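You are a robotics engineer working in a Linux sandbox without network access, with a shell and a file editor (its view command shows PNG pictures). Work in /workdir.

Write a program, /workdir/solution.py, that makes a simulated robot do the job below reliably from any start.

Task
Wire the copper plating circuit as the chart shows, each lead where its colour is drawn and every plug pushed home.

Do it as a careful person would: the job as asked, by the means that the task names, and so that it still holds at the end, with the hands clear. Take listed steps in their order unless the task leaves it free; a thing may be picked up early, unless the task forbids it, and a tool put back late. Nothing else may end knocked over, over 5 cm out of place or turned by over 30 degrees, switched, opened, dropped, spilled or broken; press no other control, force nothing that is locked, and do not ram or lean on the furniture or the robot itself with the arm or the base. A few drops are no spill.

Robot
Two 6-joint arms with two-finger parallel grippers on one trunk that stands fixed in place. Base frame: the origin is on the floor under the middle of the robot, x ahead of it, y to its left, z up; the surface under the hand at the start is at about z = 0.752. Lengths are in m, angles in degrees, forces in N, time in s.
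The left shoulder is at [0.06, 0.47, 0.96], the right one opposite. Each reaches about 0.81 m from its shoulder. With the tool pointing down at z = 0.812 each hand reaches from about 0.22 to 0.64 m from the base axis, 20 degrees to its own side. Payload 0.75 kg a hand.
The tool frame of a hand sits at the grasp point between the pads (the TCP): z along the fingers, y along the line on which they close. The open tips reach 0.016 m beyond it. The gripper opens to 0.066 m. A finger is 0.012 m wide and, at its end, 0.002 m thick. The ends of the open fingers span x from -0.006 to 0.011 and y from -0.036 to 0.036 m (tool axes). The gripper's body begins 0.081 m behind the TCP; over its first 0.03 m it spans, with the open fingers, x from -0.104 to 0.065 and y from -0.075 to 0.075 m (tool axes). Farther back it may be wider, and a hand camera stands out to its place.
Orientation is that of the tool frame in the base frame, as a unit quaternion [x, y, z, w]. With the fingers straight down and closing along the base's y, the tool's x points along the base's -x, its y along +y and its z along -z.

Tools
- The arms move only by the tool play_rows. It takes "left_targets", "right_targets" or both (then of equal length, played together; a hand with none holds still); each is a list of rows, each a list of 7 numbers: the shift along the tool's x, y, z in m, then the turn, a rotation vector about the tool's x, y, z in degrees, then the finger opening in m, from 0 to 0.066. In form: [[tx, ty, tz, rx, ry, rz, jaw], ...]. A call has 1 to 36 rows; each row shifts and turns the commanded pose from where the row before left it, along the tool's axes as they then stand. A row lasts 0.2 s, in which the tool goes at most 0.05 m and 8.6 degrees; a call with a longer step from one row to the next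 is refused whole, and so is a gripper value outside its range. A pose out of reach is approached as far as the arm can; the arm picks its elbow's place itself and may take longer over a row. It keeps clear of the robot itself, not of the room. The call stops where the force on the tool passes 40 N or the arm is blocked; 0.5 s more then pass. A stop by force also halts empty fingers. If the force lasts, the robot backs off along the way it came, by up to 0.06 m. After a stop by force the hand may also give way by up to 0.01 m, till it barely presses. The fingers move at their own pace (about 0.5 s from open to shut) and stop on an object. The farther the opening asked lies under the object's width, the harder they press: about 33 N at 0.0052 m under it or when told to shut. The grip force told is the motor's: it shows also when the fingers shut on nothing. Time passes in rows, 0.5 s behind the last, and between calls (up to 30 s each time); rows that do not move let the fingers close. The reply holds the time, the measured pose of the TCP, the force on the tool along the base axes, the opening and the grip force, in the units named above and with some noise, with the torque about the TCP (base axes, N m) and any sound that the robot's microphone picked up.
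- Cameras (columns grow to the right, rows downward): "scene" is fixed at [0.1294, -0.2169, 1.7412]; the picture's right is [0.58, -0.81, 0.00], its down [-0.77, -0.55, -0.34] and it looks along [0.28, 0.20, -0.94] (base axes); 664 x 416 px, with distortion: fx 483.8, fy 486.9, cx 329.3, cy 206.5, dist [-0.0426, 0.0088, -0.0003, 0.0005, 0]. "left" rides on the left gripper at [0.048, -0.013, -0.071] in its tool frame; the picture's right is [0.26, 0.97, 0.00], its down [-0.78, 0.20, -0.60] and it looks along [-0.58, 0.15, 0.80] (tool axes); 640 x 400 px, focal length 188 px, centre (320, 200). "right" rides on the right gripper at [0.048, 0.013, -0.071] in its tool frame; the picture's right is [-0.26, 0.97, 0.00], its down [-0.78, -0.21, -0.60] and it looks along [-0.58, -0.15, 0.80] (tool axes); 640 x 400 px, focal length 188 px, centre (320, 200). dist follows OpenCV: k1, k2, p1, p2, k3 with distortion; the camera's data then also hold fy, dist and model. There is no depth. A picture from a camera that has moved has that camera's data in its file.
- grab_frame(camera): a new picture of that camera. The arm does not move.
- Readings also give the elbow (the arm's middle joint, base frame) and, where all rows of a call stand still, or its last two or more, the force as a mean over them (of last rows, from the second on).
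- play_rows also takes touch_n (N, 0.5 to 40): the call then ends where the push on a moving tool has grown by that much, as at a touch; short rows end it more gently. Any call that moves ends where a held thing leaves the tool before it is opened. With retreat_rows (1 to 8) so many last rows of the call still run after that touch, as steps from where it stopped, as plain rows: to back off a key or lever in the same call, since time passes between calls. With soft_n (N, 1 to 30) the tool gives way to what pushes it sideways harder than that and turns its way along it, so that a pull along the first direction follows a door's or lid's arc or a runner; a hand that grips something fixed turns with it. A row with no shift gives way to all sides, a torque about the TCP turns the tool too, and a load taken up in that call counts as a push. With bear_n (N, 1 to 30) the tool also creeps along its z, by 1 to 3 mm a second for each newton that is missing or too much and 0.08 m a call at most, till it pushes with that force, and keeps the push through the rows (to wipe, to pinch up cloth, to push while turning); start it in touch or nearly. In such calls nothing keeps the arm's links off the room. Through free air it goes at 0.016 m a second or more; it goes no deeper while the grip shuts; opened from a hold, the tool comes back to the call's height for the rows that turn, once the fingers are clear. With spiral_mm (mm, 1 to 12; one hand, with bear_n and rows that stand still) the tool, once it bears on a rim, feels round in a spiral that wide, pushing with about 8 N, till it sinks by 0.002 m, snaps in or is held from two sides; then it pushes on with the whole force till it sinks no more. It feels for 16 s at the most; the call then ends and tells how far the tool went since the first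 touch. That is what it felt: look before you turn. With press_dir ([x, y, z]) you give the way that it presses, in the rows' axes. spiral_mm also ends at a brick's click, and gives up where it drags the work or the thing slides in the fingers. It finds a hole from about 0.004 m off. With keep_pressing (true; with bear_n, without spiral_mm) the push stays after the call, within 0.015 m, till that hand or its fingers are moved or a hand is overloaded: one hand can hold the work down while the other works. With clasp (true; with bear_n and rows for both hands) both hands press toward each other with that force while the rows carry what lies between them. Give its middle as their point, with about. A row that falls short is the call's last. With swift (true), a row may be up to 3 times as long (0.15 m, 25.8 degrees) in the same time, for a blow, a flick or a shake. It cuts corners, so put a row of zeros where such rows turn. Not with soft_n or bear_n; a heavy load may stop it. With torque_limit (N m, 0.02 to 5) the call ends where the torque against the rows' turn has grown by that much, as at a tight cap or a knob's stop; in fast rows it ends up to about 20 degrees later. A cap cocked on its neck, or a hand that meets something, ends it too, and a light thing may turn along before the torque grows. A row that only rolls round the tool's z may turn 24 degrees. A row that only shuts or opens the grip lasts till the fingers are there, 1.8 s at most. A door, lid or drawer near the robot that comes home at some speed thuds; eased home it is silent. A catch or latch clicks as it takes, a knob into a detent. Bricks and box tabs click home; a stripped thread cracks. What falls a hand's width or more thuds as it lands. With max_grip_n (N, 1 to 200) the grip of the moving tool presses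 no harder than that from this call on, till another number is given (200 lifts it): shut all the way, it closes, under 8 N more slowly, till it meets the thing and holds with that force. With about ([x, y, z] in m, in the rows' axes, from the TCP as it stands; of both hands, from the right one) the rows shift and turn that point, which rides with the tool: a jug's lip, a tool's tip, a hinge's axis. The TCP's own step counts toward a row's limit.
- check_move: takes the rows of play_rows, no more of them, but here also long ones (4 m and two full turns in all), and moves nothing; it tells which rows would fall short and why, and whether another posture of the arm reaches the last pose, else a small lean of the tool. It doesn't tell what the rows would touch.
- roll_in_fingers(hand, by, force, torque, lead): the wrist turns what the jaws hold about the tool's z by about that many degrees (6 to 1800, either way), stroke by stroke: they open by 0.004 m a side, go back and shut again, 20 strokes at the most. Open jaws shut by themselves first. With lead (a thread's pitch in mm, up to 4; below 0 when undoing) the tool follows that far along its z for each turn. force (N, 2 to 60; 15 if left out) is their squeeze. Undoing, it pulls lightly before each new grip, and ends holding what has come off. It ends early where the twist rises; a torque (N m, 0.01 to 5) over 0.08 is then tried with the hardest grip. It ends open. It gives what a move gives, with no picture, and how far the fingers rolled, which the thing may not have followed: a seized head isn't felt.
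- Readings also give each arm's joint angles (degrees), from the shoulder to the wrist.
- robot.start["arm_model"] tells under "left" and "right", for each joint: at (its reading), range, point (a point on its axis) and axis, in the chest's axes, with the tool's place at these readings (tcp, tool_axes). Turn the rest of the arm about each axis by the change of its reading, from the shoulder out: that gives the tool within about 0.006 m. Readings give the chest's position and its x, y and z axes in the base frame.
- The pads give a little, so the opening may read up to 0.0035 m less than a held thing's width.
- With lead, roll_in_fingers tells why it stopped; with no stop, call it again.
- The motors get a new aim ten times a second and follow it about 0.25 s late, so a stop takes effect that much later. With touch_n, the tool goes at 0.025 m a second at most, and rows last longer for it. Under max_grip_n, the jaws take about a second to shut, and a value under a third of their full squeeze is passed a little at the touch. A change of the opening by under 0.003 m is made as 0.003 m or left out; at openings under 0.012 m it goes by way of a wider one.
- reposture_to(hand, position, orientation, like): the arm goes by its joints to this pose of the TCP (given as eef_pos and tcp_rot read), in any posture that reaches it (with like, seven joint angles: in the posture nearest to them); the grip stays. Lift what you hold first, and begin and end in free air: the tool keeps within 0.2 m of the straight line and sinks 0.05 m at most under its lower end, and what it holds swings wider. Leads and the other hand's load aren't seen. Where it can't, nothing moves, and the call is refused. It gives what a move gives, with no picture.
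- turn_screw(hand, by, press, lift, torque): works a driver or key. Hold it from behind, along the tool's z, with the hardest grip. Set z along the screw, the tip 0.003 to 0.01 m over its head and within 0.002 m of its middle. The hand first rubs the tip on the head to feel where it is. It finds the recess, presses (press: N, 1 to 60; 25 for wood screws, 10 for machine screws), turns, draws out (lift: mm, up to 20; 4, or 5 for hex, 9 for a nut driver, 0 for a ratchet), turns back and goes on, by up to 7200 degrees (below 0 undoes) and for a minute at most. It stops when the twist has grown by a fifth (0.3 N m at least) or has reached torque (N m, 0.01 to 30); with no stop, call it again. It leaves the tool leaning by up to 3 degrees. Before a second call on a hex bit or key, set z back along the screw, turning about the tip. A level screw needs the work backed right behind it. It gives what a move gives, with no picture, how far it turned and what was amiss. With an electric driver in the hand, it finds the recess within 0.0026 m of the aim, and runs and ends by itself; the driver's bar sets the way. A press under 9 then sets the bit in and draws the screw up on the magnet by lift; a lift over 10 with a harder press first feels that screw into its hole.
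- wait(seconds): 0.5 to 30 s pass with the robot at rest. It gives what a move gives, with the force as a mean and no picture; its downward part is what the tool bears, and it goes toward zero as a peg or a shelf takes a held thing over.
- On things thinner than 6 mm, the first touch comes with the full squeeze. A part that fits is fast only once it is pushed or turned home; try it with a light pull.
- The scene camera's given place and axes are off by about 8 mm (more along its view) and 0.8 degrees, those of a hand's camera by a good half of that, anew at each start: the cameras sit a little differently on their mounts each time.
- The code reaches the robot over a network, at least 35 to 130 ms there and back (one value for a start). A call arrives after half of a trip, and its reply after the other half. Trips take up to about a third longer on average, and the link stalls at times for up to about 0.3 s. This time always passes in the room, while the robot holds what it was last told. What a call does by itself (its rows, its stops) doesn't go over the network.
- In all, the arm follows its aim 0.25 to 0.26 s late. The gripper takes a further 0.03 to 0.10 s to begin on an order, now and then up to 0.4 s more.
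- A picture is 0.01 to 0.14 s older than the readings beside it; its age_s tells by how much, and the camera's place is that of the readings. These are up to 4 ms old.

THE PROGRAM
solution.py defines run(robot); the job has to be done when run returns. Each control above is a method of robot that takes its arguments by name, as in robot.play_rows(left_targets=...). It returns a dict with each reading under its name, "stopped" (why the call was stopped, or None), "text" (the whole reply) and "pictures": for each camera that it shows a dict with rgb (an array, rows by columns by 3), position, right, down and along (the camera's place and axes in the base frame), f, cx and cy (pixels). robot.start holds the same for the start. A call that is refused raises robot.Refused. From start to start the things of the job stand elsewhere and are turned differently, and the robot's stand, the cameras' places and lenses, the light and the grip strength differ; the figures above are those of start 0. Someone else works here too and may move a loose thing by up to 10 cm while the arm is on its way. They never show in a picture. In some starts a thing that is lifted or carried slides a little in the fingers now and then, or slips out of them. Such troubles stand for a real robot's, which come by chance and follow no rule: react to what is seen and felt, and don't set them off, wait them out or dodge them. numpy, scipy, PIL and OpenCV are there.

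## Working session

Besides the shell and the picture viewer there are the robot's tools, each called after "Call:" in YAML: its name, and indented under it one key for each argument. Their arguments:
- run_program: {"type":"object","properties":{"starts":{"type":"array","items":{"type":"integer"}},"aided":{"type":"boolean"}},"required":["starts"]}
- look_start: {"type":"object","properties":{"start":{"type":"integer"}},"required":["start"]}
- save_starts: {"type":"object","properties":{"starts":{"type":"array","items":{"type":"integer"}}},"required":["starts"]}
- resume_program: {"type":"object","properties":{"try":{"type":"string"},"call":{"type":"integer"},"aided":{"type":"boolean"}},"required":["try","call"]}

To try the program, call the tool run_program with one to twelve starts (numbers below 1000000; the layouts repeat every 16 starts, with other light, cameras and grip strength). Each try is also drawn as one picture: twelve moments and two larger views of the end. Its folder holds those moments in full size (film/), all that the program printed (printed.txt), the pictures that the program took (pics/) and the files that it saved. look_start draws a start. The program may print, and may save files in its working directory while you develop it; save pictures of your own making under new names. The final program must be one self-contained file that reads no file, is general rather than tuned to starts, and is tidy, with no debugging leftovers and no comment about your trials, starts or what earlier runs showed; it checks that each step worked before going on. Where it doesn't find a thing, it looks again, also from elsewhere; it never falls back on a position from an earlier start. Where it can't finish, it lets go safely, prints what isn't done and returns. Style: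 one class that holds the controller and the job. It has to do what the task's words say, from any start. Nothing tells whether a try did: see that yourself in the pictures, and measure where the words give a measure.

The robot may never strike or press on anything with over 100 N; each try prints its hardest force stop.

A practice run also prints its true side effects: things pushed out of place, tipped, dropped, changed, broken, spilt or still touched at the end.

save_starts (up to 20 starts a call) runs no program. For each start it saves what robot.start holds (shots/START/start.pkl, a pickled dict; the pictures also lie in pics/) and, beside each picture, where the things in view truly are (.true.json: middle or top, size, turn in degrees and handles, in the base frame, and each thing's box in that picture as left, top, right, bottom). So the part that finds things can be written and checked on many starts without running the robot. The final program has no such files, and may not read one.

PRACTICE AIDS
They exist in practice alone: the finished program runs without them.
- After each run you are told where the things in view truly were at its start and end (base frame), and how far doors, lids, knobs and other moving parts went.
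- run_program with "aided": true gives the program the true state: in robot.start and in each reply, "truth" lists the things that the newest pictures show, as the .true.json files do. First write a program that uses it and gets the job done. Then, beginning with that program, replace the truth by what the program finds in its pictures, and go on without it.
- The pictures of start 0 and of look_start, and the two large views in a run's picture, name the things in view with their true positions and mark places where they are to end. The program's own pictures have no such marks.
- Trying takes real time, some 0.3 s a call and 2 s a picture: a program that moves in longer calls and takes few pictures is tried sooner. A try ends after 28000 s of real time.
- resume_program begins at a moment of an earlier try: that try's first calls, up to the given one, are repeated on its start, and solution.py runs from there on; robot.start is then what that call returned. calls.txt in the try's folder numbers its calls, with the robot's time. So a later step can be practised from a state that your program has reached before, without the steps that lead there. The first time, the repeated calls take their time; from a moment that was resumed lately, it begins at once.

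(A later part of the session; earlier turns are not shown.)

View /workdir/view/hands.png

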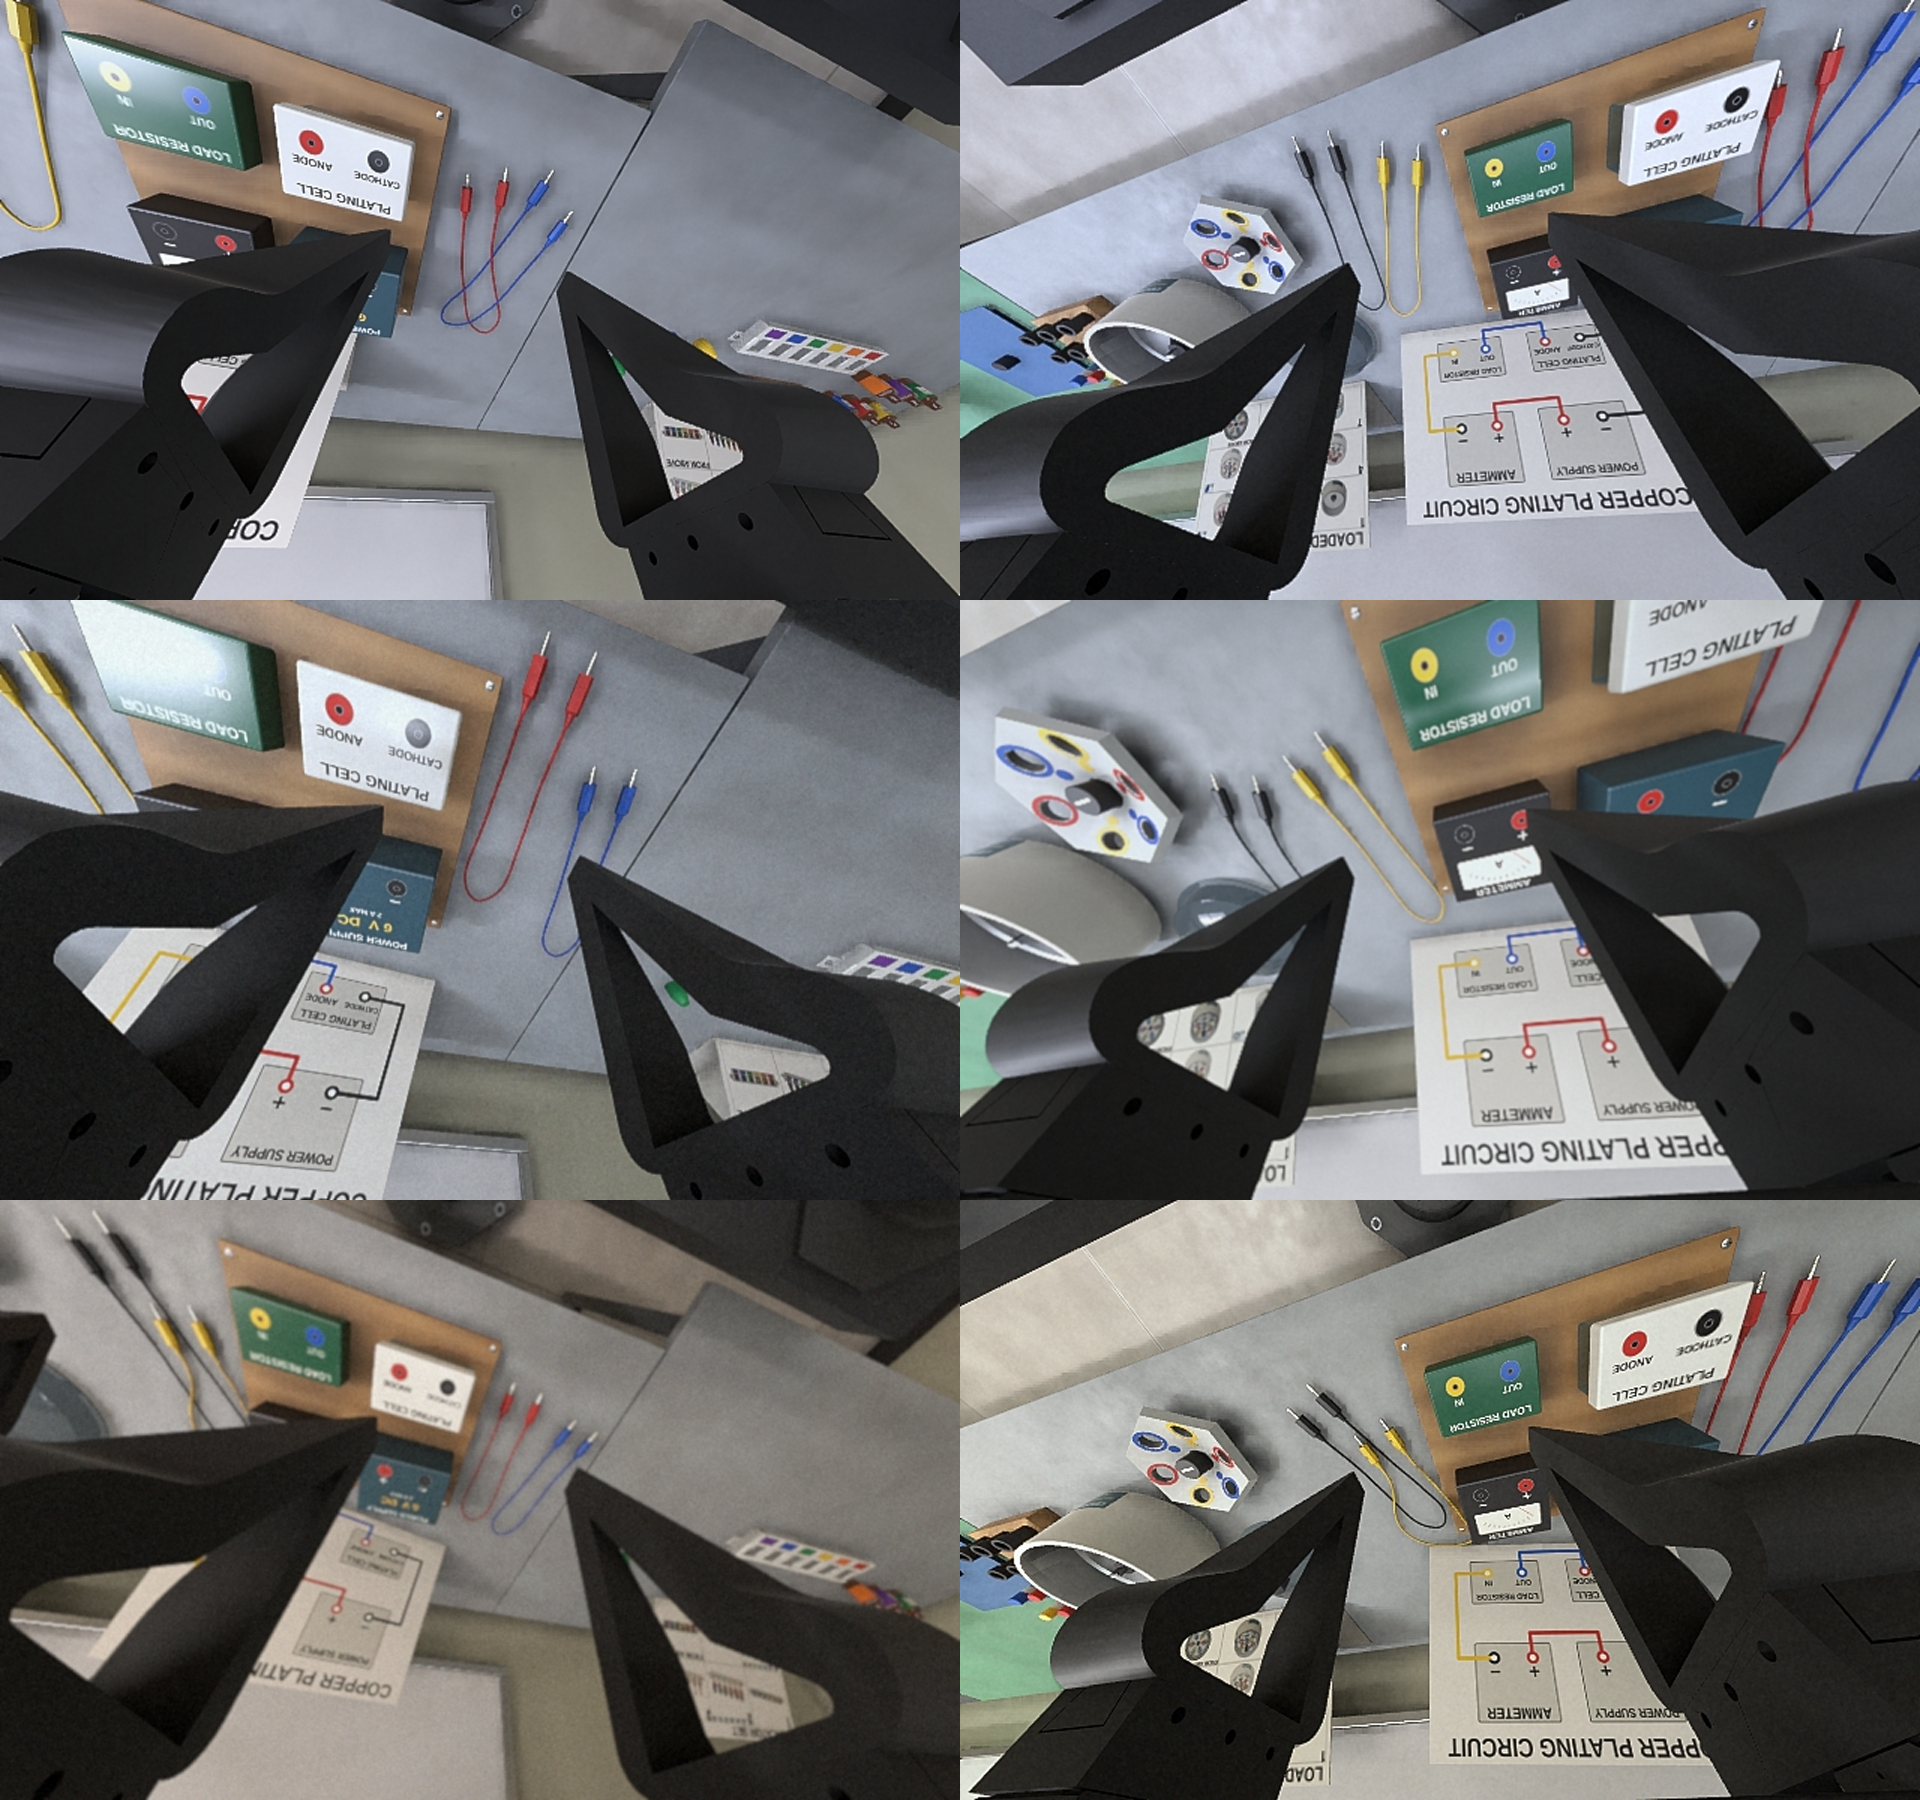

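View /workdir/view/z.png

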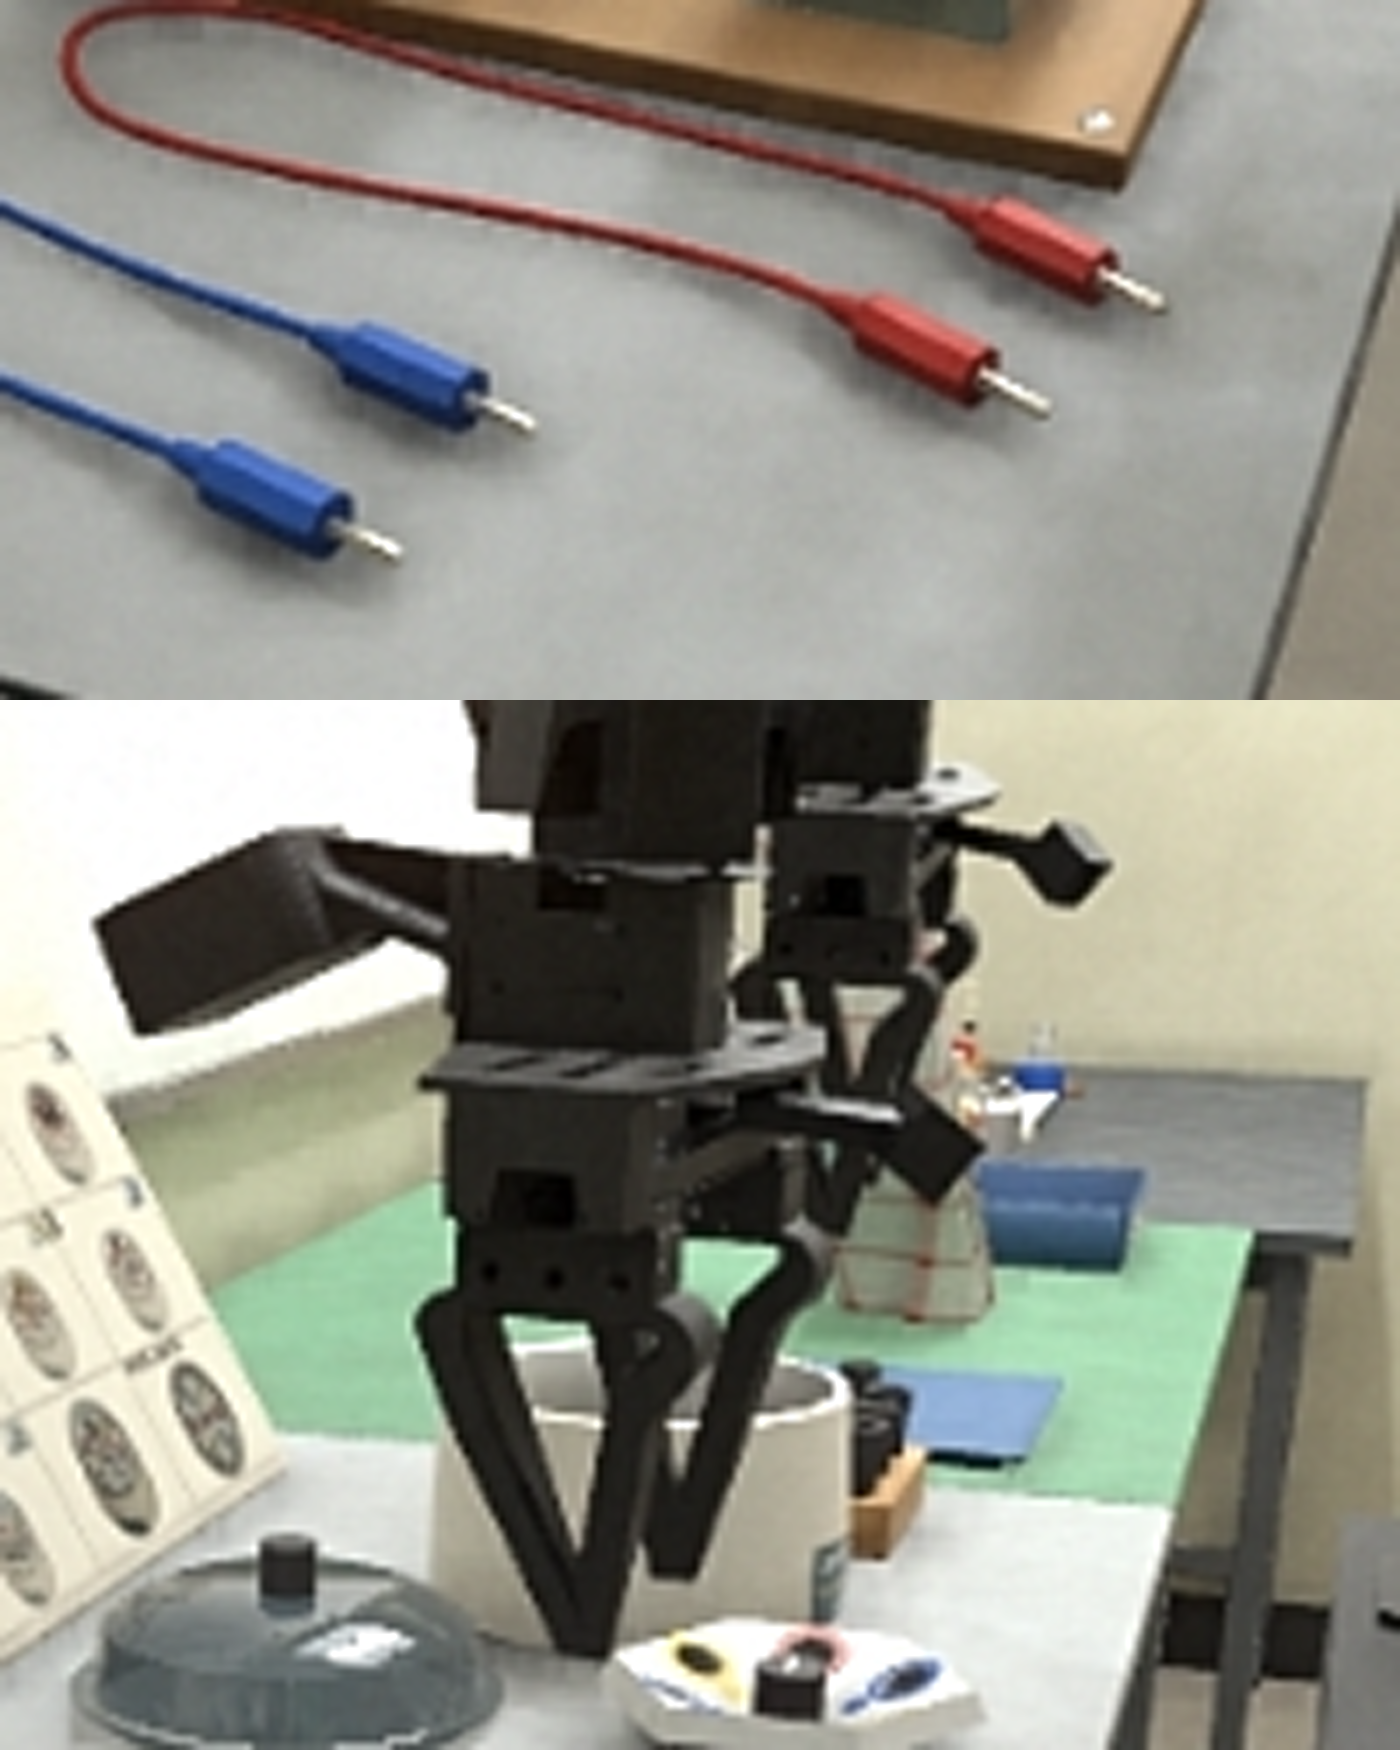

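```bash
mkdir -p /workdir/dev; cd /workdir; cat > solution.py <<'EOF'
import numpy as np, time, pickle, os
from scipy.spatial.transform import Rotation as Rot

def tool_R(yaw, pitch, roll=0):
    R0 = np.diag([-1.0, 1.0, -1.0])
    return Rot.from_euler('z', yaw, degrees=True).as_matrix() @ Rot.from_euler('x', roll, degrees=True).as_matrix() @ Rot.from_euler('y', -pitch, degrees=True).as_matrix() @ R0

class C:
    def __init__(s, robot):
        s.r = robot
        s.last = robot.start
        s.cmd = {h: s.read(h) for h in ('left', 'right')}
        s.jaw = {h: 0.066 for h in s.cmd}
        s.log = []
    def read(s, h):
        return np.array(s.last[h + '_eef_pos']), Rot.from_quat(s.last[h + '_tcp_rot']).as_matrix()
    def go(s, h, p, R, jaw=None, step=0.03, still=0, **kw):
        if jaw is not None: s.jaw[h] = jaw
        p0, R0 = s.cmd[h]
        p = np.array(p, float)
        rv = Rot.from_matrix(R0.T @ R).as_rotvec()
        n = max(1, int(np.ceil(max(np.linalg.norm(p - p0) / step, np.degrees(np.linalg.norm(rv)) / 7))))
        rows = []
        for i in range(n):
            Ri = R0 @ Rot.from_rotvec(rv * i / n).as_matrix()
            rows.append([*(Ri.T @ (p - p0) / n), *np.degrees(rv / n), s.jaw[h]])
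        rows += [[0] * 6 + [s.jaw[h]]] * still
        t = time.time()
        s.last = s.r.play_rows(**{h + '_targets': [[float(x) for x in r] for r in rows]}, **kw)
        s.cmd[h] = (p, R)
        pm, Rm = s.read(h)
        print(h, 'n', n, 'dt %.2f' % (time.time() - t), 'clock', s.last['clock'], 'err', np.round((pm - p) * 1000, 1), np.round(np.degrees(Rot.from_matrix(Rm @ R.T).as_rotvec()), 2), s.last[h + '_ft_force'], s.last[h + '_joint angles'], s.last['stopped'], list(s.last.get('pictures', {})))
    def snap(s, cam, tag=''):
        t = time.time()
        o = s.r.grab_frame(camera=cam)
        print('snap', cam, '%.2f' % (time.time() - t), list(o.keys()) if len(s.log) == 0 else '')
        s.log.append((tag, cam, o, {k: v for k, v in s.last.items() if k != 'pictures'}))

def run(robot):
    print(os.getcwd())
    c = C(robot)
    c.go('right', [0.33, -0.36, 1.03], tool_R(0, 0))
    print(c.last['text'])
    c.go('left', [0.33, 0.3, 1.03], tool_R(0, 0))
    c.snap('scene')
    print(c.log[0][2]['text'])
    c.snap('left'); c.snap('right')
    for p, yaw, pitch in [([0.40, 0.0, 1.0], 0, -10), ([0.42, -0.05, 0.93], 0, -10), ([0.5, 0.0, 0.9], 0, -10), ([0.5, -0.1, 0.9], -30, 0), ([0.38, -0.1, 0.88], -30, 0), ([0.38, 0.02, 0.88], 0, 0),
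                          ([0.40, 0.02, 0.9], -45, 50), ([0.46, 0.0, 0.88], -45, 50), ([0.46, 0.0, 0.88], -90, 40), ([0.34, -0.05, 0.88], 0, 40), ([0.33, 0.25, 0.95], 0, 0)]:
        c.go('left', p, tool_R(yaw, pitch))
        c.snap('left')
    for p, yaw, pitch in [([0.40, -0.1, 1.0], 0, -10), ([0.42, -0.1, 0.93], 0, -10), ([0.5, -0.12, 0.88], 0, -10), ([0.5, 0.0, 0.9], 30, 0), ([0.38, -0.12, 0.86], 30, 0),
                          ([0.40, -0.1, 0.88], 45, 50), ([0.46, -0.1, 0.87], 45, 50), ([0.46, -0.1, 0.87], 90, 40), ([0.34, -0.1, 0.88], 0, 40), ([0.33, -0.3, 0.95], 0, 0)]:
        c.go('right', p, tool_R(yaw, pitch))
        c.snap('right')
    pickle.dump(c.log, open('log.pkl', 'wb'))
EOF
```

```text
(no output)
```

Call:
run_program:
  starts: [0]
  aided: true

```text
start 0: the program ran to its end; ended at 47 s after 47 calls; force stops 0; side effects: none; picture: runs/002_start0/film.png
truly, at the start (base frame, m): red test lead middle [0.518, 0.173, 0.742]; red banana plug middle [0.385, 0.221, 0.747], turned -108.0 degrees; red banana plug middle [0.371, 0.179, 0.747], turned -108.0 degrees; yellow test lead middle [0.406, -0.293, 0.743]; yellow banana plug middle [0.265, -0.257, 0.747], turned -96.0 degrees; yellow banana plug middle [0.261, -0.3, 0.747], turned -96.0 degrees; blue test lead middle [0.387, 0.25, 0.742]; blue banana plug middle [0.298, 0.222, 0.747], turned -126.0 degrees; blue banana plug middle [0.272, 0.187, 0.747], turned -126.0 degrees; black test lead middle [0.563, -0.408, 0.742]; black banana plug middle [0.427, -0.37, 0.747], turned -106.0 degrees; black banana plug middle [0.415, -0.412, 0.747], turned -106.0 degrees; wiring chart middle [0.696, -0.11, 0.873], turned -90.0 degrees
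truly, at the end (base frame, m): red test lead middle [0.518, 0.173, 0.742]; red banana plug middle [0.385, 0.221, 0.747], turned -108.0 degrees; red banana plug middle [0.371, 0.179, 0.747], turned -108.0 degrees; yellow test lead middle [0.406, -0.293, 0.743]; yellow banana plug middle [0.265, -0.257, 0.747], turned -96.0 degrees; yellow banana plug middle [0.261, -0.3, 0.747], turned -96.0 degrees; blue test lead middle [0.387, 0.25, 0.742]; blue banana plug middle [0.298, 0.222, 0.747], turned -126.0 degrees; blue banana plug middle [0.272, 0.187, 0.747], turned -126.0 degrees; black test lead middle [0.563, -0.408, 0.742]; black banana plug middle [0.427, -0.37, 0.747], turned -106.0 degrees; black banana plug middle [0.415, -0.412, 0.747], turned -106.0 degrees; centrifuge rotor middle [0.335, -0.525, 0.761], turned -90.0 degrees
[ 3.36  8.23 28.41] [3.4, -6.7, 1.9] [60.1, 15.5, 0.0, 84.7, 6.9, 85.3, 87.7] None []
snap left 1.00 
left n 10 dt 1.52 clock 16.9 err [-133.6   89.7  102.7] [ 3.06  8.09 29.43] [1.1, -6.6, 0.4] [76.1, -1.5, 0.0, 112.8, -44.8, 53.9, 83.7] None []
snap left 1.43 
left n 3 dt 0.72 clock 18.2 err [-137.   121.9  104.8] [ 1.32  7.97 29.22] [-1.3, -0.5, 2.5] [66.1, 0.4, 0.0, 114.8, -46.7, 43.3, 80.5] None []
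snap left 0.80 
left n 7 dt 1.14 clock 20.4 err [-138.3  125.2  100.7] [ 2.07  7.8  29.35] [-4.2, 2.7, -1.1] [46.6, -2.5, 0.0, 116.3, 24.6, 34.5, -28.2] None []
snap left 1.16 
left n 13 dt 1.77 clock 23.8 err [-95.6  72.4 113.3] [ 2.33  7.71 28.83] [-1.2, 9.8, -2.0] [79.6, 34.6, 0.0, 58.0, -30.7, 100.9, 104.5] None []
snap left 1.37 
left n 11 dt 1.57 clock 26.8 err [-229.2   22.8  132.9] [ 2.09  7.31 29.23] [0.5, -4.4, 2.2] [71.3, -28.4, 0.0, 112.9, 7.2, 98.0, 101.4] None []
snap left 0.97 
right n 10 dt 1.46 clock 29.7 err [-2.1 -3.2  2.2] [ 0.25 -0.13  0.21] [-6.7, -6.1, -2.5] [44.5, 35.8, 0.0, 48.3, 7.3, 102.8, 45.5] None []
snap right 1.36 
right n 3 dt 0.72 clock 31.1 err [-1.6  0.6  6.6] [ 0.71 -0.13  0.17] [0.9, 1.1, 2.2] [43.2, 40.1, 0.0, 53.3, 7.2, 93.3, 42.9] None []
snap right 0.78 
right n 4 dt 0.82 clock 32.6 err [-4.4  1.7  3.1] [0.24 0.33 0.09] [-9.4, -6.0, -1.3] [36.6, 58.9, 0.0, 28.0, 6.5, 101.1, 37.4] None []
snap right 0.76 
right n 5 dt 0.55 clock 33.6 err [  -2.4 -106.8  -14.8] [ -2.03   8.92 -27.07] [-3.6, -1.8, 0.3] [37.7, 65.6, 0.0, 14.3, 5.9, 107.2, 36.2] None []
snap right 0.74 
right n 6 dt 1.16 clock 35.9 err [-45.  -40.    0.7] [ -3.33   9.3  -26.71] [4.5, 4.9, -1.6] [45.5, 24.9, 0.0, 95.0, 6.7, 67.9, 39.2] None []
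snap right 1.33 
right n 8 dt 1.35 clock 38.3 err [-36.8 -53.5  -2.9] [ -2.9    9.61 -27.4 ] [3.2, 4.9, -2.7] [56.3, 11.1, 0.0, 124.3, -66.8, 24.5, 97.6] None []
snap right 1.00 
right n 3 dt 0.71 clock 39.6 err [-48.8 -80.   -1.6] [ -1.92   8.9  -26.86] [-3.3, -2.4, 1.4] [46.7, 13.6, 0.0, 123.6, -76.0, 17.1, 99.5] None []
snap right 0.82 
right n 7 dt 0.83 clock 41.2 err [-47.1 -77.6  -6.6] [  0.94   3.72 -57.67] [1.2, 1.8, -0.2] [40.8, 13.5, 0.0, 123.6, -35.1, 4.7, 43.8] None []
snap right 1.12 
right n 13 dt 1.88 clock 44.6 err [12.  20.5  8.2] [  1.42   3.54 -57.37] [-2.7, -7.3, 0.3] [65.0, 44.7, 0.0, 61.2, -29.9, 95.1, 125.0] None []
snap right 0.95 
right n 8 dt 1.28 clock 47.0 err [-148.5  123.1    3.8] [  0.6    3.11 -58.04] [1.7, 4.1, 1.2] [65.6, -4.6, 0.0, 116.2, 3.2, 67.5, 122.5] None []
snap right 1.41
```

```bash
cd /workdir; ls -la runs/002_start0 runs/002_start0/*/ | head -90; cat runs/002_start0/printed.txt | cut -c1-600 | head -90; head -20 runs/002_start0/calls.txt | cut -c1-300
```

```text
runs/002_start0:
total 19700
drwxr-xr-x 4 agent agent     4096 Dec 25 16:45 .
drwxr-xr-x 3 agent agent     4096 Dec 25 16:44 ..
-rw-r--r-- 1 agent agent      944 Jan  1  1970 calls.txt
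drwxr-xr-x 2 agent agent     4096 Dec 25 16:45 film
-rw-r--r-- 1 agent agent  1478657 Jan  1  1970 film.png
-rw-r--r-- 1 agent agent 18656156 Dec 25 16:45 log.pkl
drwxr-xr-x 2 agent agent     4096 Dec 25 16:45 pics
-rw-r--r-- 1 agent agent     4504 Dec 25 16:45 printed.txt
-rw-r--r-- 1 agent agent     3128 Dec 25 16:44 solution.py

runs/002_start0/film/:
total 3292
drwxr-xr-x 2 agent agent   4096 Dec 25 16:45 .
drwxr-xr-x 4 agent agent   4096 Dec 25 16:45 ..
-rw-r--r-- 1 agent agent 288413 Jan  1  1970 00_0s.png
-rw-r--r-- 1 agent agent 284623 Jan  1  1970 01_4s.png
-rw-r--r-- 1 agent agent 274848 Jan  1  1970 02_9s.png
-rw-r--r-- 1 agent agent 274848 Jan  1  1970 03_9s.png
-rw-r--r-- 1 agent agent 274765 Jan  1  1970 04_17s.png
-rw-r--r-- 1 agent agent 277006 Jan  1  1970 05_24s.png
-rw-r--r-- 1 agent agent 268419 Jan  1  1970 06_30s.png
-rw-r--r-- 1 agent agent 271585 Jan  1  1970 07_36s.png
-rw-r--r-- 1 agent agent 274971 Jan  1  1970 08_41s.png
-rw-r--r-- 1 agent agent 274971 Jan  1  1970 09_41s.png
-rw-r--r-- 1 agent agent 276221 Jan  1  1970 10_47s.png
-rw-r--r-- 1 agent agent 290192 Jan  1  1970 11_47s.png

runs/002_start0/pics/:
total 9440
drwxr-xr-x 2 agent agent   4096 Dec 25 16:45 .
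drwxr-xr-x 4 agent agent   4096 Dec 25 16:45 ..
-rw-r--r-- 1 agent agent    198 Jan  1  1970 000_left.json
-rw-r--r-- 1 agent agent 373432 Jan  1  1970 000_left.png
-rw-r--r-- 1 agent agent    200 Jan  1  1970 000_right.json
-rw-r--r-- 1 agent agent 323969 Jan  1  1970 000_right.png
-rw-r--r-- 1 agent agent    277 Jan  1  1970 000_scene.json
-rw-r--r-- 1 agent agent 434778 Jan  1  1970 000_scene.png
-rw-r--r-- 1 agent agent    277 Jan  1  1970 003_scene.json
-rw-r--r-- 1 agent agent 432762 Jan  1  1970 003_scene.png
-rw-r--r-- 1 agent agent    196 Jan  1  1970 004_left.json
-rw-r--r-- 1 agent agent 367364 Jan  1  1970 004_left.png
-rw-r--r-- 1 agent agent    201 Jan  1  1970 005_right.json
-rw-r--r-- 1 agent agent 317927 Jan  1  1970 005_right.png
-rw-r--r-- 1 agent agent    197 Jan  1  1970 007_left.json
-rw-r--r-- 1 agent agent 376894 Jan  1  1970 007_left.png
-rw-r--r-- 1 agent agent    197 Jan  1  1970 009_left.json
-rw-r--r-- 1 agent agent 380576 Jan  1  1970 009_left.png
-rw-r--r-- 1 agent agent    197 Jan  1  1970 012_left.json
-rw-r--r-- 1 agent agent 379173 Jan  1  1970 012_left.png
-rw-r--r-- 1 agent agent    196 Jan  1  1970 014_left.json
-rw-r--r-- 1 agent agent 381352 Jan  1  1970 014_left.png
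-rw-r--r-- 1 agent agent    197 Jan  1  1970 016_left.json
-rw-r--r-- 1 agent agent 372156 Jan  1  1970 016_left.png
-rw-r--r-- 1 agent agent    198 Jan  1  1970 018_left.json
-rw-r--r-- 1 agent agent 370501 Jan  1  1970 018_left.png
-rw-r--r-- 1 agent agent    199 Jan  1  1970 021_left.json
-rw-r--r-- 1 agent agent 384141 Jan  1  1970 021_left.png
-rw-r--r-- 1 agent agent    197 Jan  1  1970 023_left.json
-rw-r--r-- 1 agent agent 383460 Jan  1  1970 023_left.png
-rw-r--r-- 1 agent agent    198 Jan  1  1970 025_left.json
-rw-r--r-- 1 agent agent 372534 Jan  1  1970 025_left.png
-rw-r--r-- 1 agent agent    199 Jan  1  1970 028_left.json
-rw-r--r-- 1 agent agent 375071 Jan  1  1970 028_left.png
-rw-r--r-- 1 agent agent    198 Jan  1  1970 030_left.json
-rw-r--r-- 1 agent agent 364341 Jan  1  1970 030_left.png
-rw-r--r-- 1 agent agent    199 Jan  1  1970 033_right.json
-rw-r--r-- 1 agent agent 321370 Jan  1  1970 033_right.png
-rw-r--r-- 1 agent agent    199 Jan  1  1970 035_right.json
-rw-r--r-- 1 agent agent 324264 Jan  1  1970 035_right.png
-rw-r--r-- 1 agent agent    198 Jan  1  1970 037_right.json
-rw-r--r-- 1 agent agent 312816 Jan  1  1970 037_right.png
-rw-r--r-- 1 agent agent    201 Jan  1  1970 039_right.json
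-rw-r--r-- 1 agent agent 311833 Jan  1  1970 039_right.png
-rw-r--r-- 1 agent agent    201 Jan  1  1970 042_right.json
-rw-r--r-- 1 agent agent 305212 Jan  1  1970 042_right.png
-rw-r--r-- 1 agent agent    199 Jan  1  1970 044_right.json
-rw-r--r-- 1 agent agent 313038 Jan  1  1970 044_right.png
-rw-r--r-- 1 agent agent    199 Jan  1  1970 046_right.json
-rw-r--r-- 1 agent agent 306323 Jan  1  1970 046_right.png
-rw-r--r-- 1 agent agent    199 Jan  1  1970 049_right.json
-rw-r--r-- 1 agent agent 304115 Jan  1  1970 049_right.png
-rw-r--r-- 1 agent agent    200 Jan  1  1970 051_right.json
-rw-r--r-- 1 agent agent 308302 Jan  1  1970 051_right.png
-rw-r--r-- 1 agent agent    198 Jan  1  1970 054_right.json
-rw-r--r-- 1 agent agent 294204 Jan  1  1970 054_right.png
/workdir/runs/002_start0
right n 8 dt 1.38 clock 2.2 err [ 3.1  0.4 -2.7] [0.11 0.92 0.  ] [5.1, 1.9, 1.9] [21.7, -11.2, 0.0, 108.6, 0.4, 83.4, 21.6] None []
clock: 2.2
left_eef_pos: [0.264, 0.1218, 1.0925]
left_tcp_rot: [0.0, 1.0, 0.006, -0.003]
left_ft_force: [-0.9, 0.4, -1.8]
left_wrist_torque: [-0.13, -0.03, 0.01]
left_gripper_width: 0.0659
left_finger_force: 0.0
left_joint angles: [59.7, 9.8, 0.0, 71.2, 0.0, 99.8, 59.7]
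left_elbow: [0.1151, 0.3751, 1.2449]
right_eef_pos: [0.3331, -0.3596, 1.0273]
right_tcp_rot: [0.0, 1.0, 0.001, -0.008]
right_ft_force: [5.1, 1.9, 1.9]
right_wrist_torque: [-0.08, 0.1, -0.02]
right_gripper_width: 0.0659
right_finger_force: 0.1
right_joint angles: [21.7, -11.2, 0.0, 108.6, 0.4, 83.4, 21.6]
right_elbow: [0.0601, -0.47, 1.266]
right joints allow a turn about the tool's z of: [150.0, -190.0]
chest position: [0.0002, 0.0, 0.96]
chest axes: [[1.0, 0.0, 0.0], [0.0, 1.0, 0.0], [0.0, 0.0, 1.0]]
left n 7 dt 1.40 clock 4.2 err [-0.1 -3.3 -2.4] [0.11 0.92 0.11] [3.8, -3.2, 2.2] [32.5, -6.3, 0.0, 103.5, 0.4, 83.7, 32.4] None []
snap scene 1.54 ['stopped', 'text', 'taken', 'truth', 'pictures']
taken
snap left 1.03 
snap right 1.07 
left n 11 dt 2.83 clock 7.4 err [-10.9  46.8   6.3] [-0.02 -1.74 -0.23] [-2.7, 3.5, -0.1] [49.8, 53.2, 0.0, 14.8, 7.1, 117.2, 52.5] None []
snap left 1.11 
left n 3 dt 0.75 clock 8.3 err [-30.2  94.6  68. ] [ 0.32 -1.51 -0.26] [-2.0, 2.9, -0.8] [49.9, 54.2, 0.0, 14.6, 7.1, 116.8, 52.5] None []
snap left 0.95 
left n 4 dt 0.73 clock 9.5 err [-92.1  55.6  92.5] [-0.02 -1.62 -0.23] [-1.9, 1.0, 2.0] [47.7, 55.7, 0.0, 12.7, 7.1, 117.1, 50.3] None []
snap left 1.52 
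left n 5 dt 0.60 clock 10.4 err [-91.2 154.5  91. ] [ 2.05  8.1  29.37] [-0.2, 0.7, 0.9] [47.7, 56.6, 0.0, 11.2, 7.1, 117.5, 50.1] None []
snap left 0.88 
left n 5 dt 1.51 clock 12.3 err [-76.1  97.5  85.1] [ 3.96  8.06 29.02] [5.5, -10.6, 2.6] [60.2, 44.8, 0.0, 39.1, 6.8, 102.0, 60.3] None []
snap left 1.08 
left n 5 dt 1.28 clock 14.0 err [-134.7   79.3  102.4] [ 3.36  8.23 28.41] [3.4, -6.7, 1.9] [60.1, 15.5, 0.0, 84.7, 6.9, 85.3, 87.7] None []
snap left 1.00 
left n 10 dt 1.52 clock 16.9 err [-133.6   89.7  102.7] [ 3.06  8.09 29.43] [1.1, -6.6, 0.4] [76.1, -1.5, 0.0, 112.8, -44.8, 53.9, 83.7] None []
snap left 1.43 
left n 3 dt 0.72 clock 18.2 err [-137.   121.9  104.8] [ 1.32  7.97 29.22] [-1.3, -0.5, 2.5] [66.1, 0.4, 0.0, 114.8, -46.7, 43.3, 80.5] None []
snap left 0.80 
left n 7 dt 1.14 clock 20.4 err [-138.3  125.2  100.7] [ 2.07  7.8  29.35] [-4.2, 2.7, -1.1] [46.6, -2.5, 0.0, 116.3, 24.6, 34.5, -28.2] None []
snap left 1.16 
left n 13 dt 1.77 clock 23.8 err [-95.6  72.4 113.3] [ 2.33  7.71 28.83] [-1.2, 9.8, -2.0] [79.6, 34.6, 0.0, 58.0, -30.7, 100.9, 104.5] None []
snap left 1.37 
left n 11 dt 1.57 clock 26.8 err [-229.2   22.8  132.9] [ 2.09  7.31 29.23] [0.5, -4.4, 2.2] [71.3, -28.4, 0.0, 112.9, 7.2, 98.0, 101.4] None []
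snap left 0.97 
right n 10 dt 1.46 clock 29.7 err [-2.1 -3.2  2.2] [ 0.25 -0.13  0.21] [-6.7, -6.1, -2.5] [44.5, 35.8, 0.0, 48.3, 7.3, 102.8, 45.5] None []
snap right 1.36 
right n 3 dt 0.72 clock 31.1 err [-1.6  0.6  6.6] [ 0.71 -0.13  0.17] [0.9, 1.1, 2.2] [43.2, 40.1, 0.0, 53.3, 7.2, 93.3, 42.9] None []
snap right 0.78 
right n 4 dt 0.82 clock 32.6 err [-4.4  1.7  3.1] [0.24 0.33 0.09] [-9.4, -6.0, -1.3] [36.6, 58.9, 0.0, 28.0, 6.5, 101.1, 37.4] None []
snap right 0.76 
right n 5 dt 0.55 clock 33.6 err [  -2.4 -106.8  -14.8] [ -2.03   8.92 -27.07] [-3.6, -1.8, 0.3] [37.7, 65.6, 0.0, 14.3, 5.9, 107.2, 36.2] None []
snap right 0.74 
right n 6 dt 1.16 clock 35.9 err [-45.  -40.    0.7] [ -3.33   9.3  -26.71] [4.5, 4.9, -1.6] [45.5, 24.9, 0.0, 95.0, 6.7, 67.9, 39.2] None []
snap right 1.33 
right n 8 dt 1.35 clock 38.3 err [-36.8 -53.5  -2.9] [ -2.9    9.61 -27.4 ] [3.2, 4.9, -2.7] [56.3, 11.1, 0.0, 124.3, -66.8, 24.5, 97.6] None []
snap right 1.00 
right n 3 dt 0.71 clock 39.6 err [-48.8 -80.   -1.6] [ -1.92   8.9  -26.86] [-3.3, -2.4, 1.4] [46.7, 13.6, 0.0, 123.6, -76.0, 17.1, 99.5] None []
snap right 0.82 
right n 7 dt 0.83 clock 41.2 err [-47.1 -77.6  -6.6] [  0.94   3.72 -57.67] [1.2, 1.8, -0.2] [40.8, 13.5, 0.0, 123.6, -35.1, 4.7, 43.8] None []
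snap right 1.12 
right n 13 dt 1.88 clock 44.6 err [12.  20.5  8.2] [  1.42   3.54 -57.37] [-2.7, -7.3, 0.3] [65.0, 44.7, 0.0, 61.2, -29.9, 95.1, 125.0] None []
snap right 0.95 
right n 8 dt 1.28 clock 47.0 err [-148.5  123.1    3.8] [  0.6    3.11 -58.04] [1.7, 4.1, 1.2] [65.6, -4.6, 0.0, 116.2, 3.2, 67.5, 122.5] None []
snap right 1.41 
1 2.2 s play_rows
2 4.2 s play_rows
3 4.3 s grab_frame
4 4.5 s grab_frame
5 4.6 s grab_frame
6 7.4 s play_rows
7 7.5 s grab_frame
8 8.3 s play_rows
9 8.4 s grab_frame
10 9.5 s play_rows
11 9.6 s grab_frame
12 10.4 s play_rows
13 10.6 s grab_frame
14 12.3 s play_rows
15 12.4 s grab_frame
16 14.0 s play_rows
17 14.2 s grab_frame
18 16.9 s play_rows
19 17.0 s grab_frame
20 18.2 s play_rows
```

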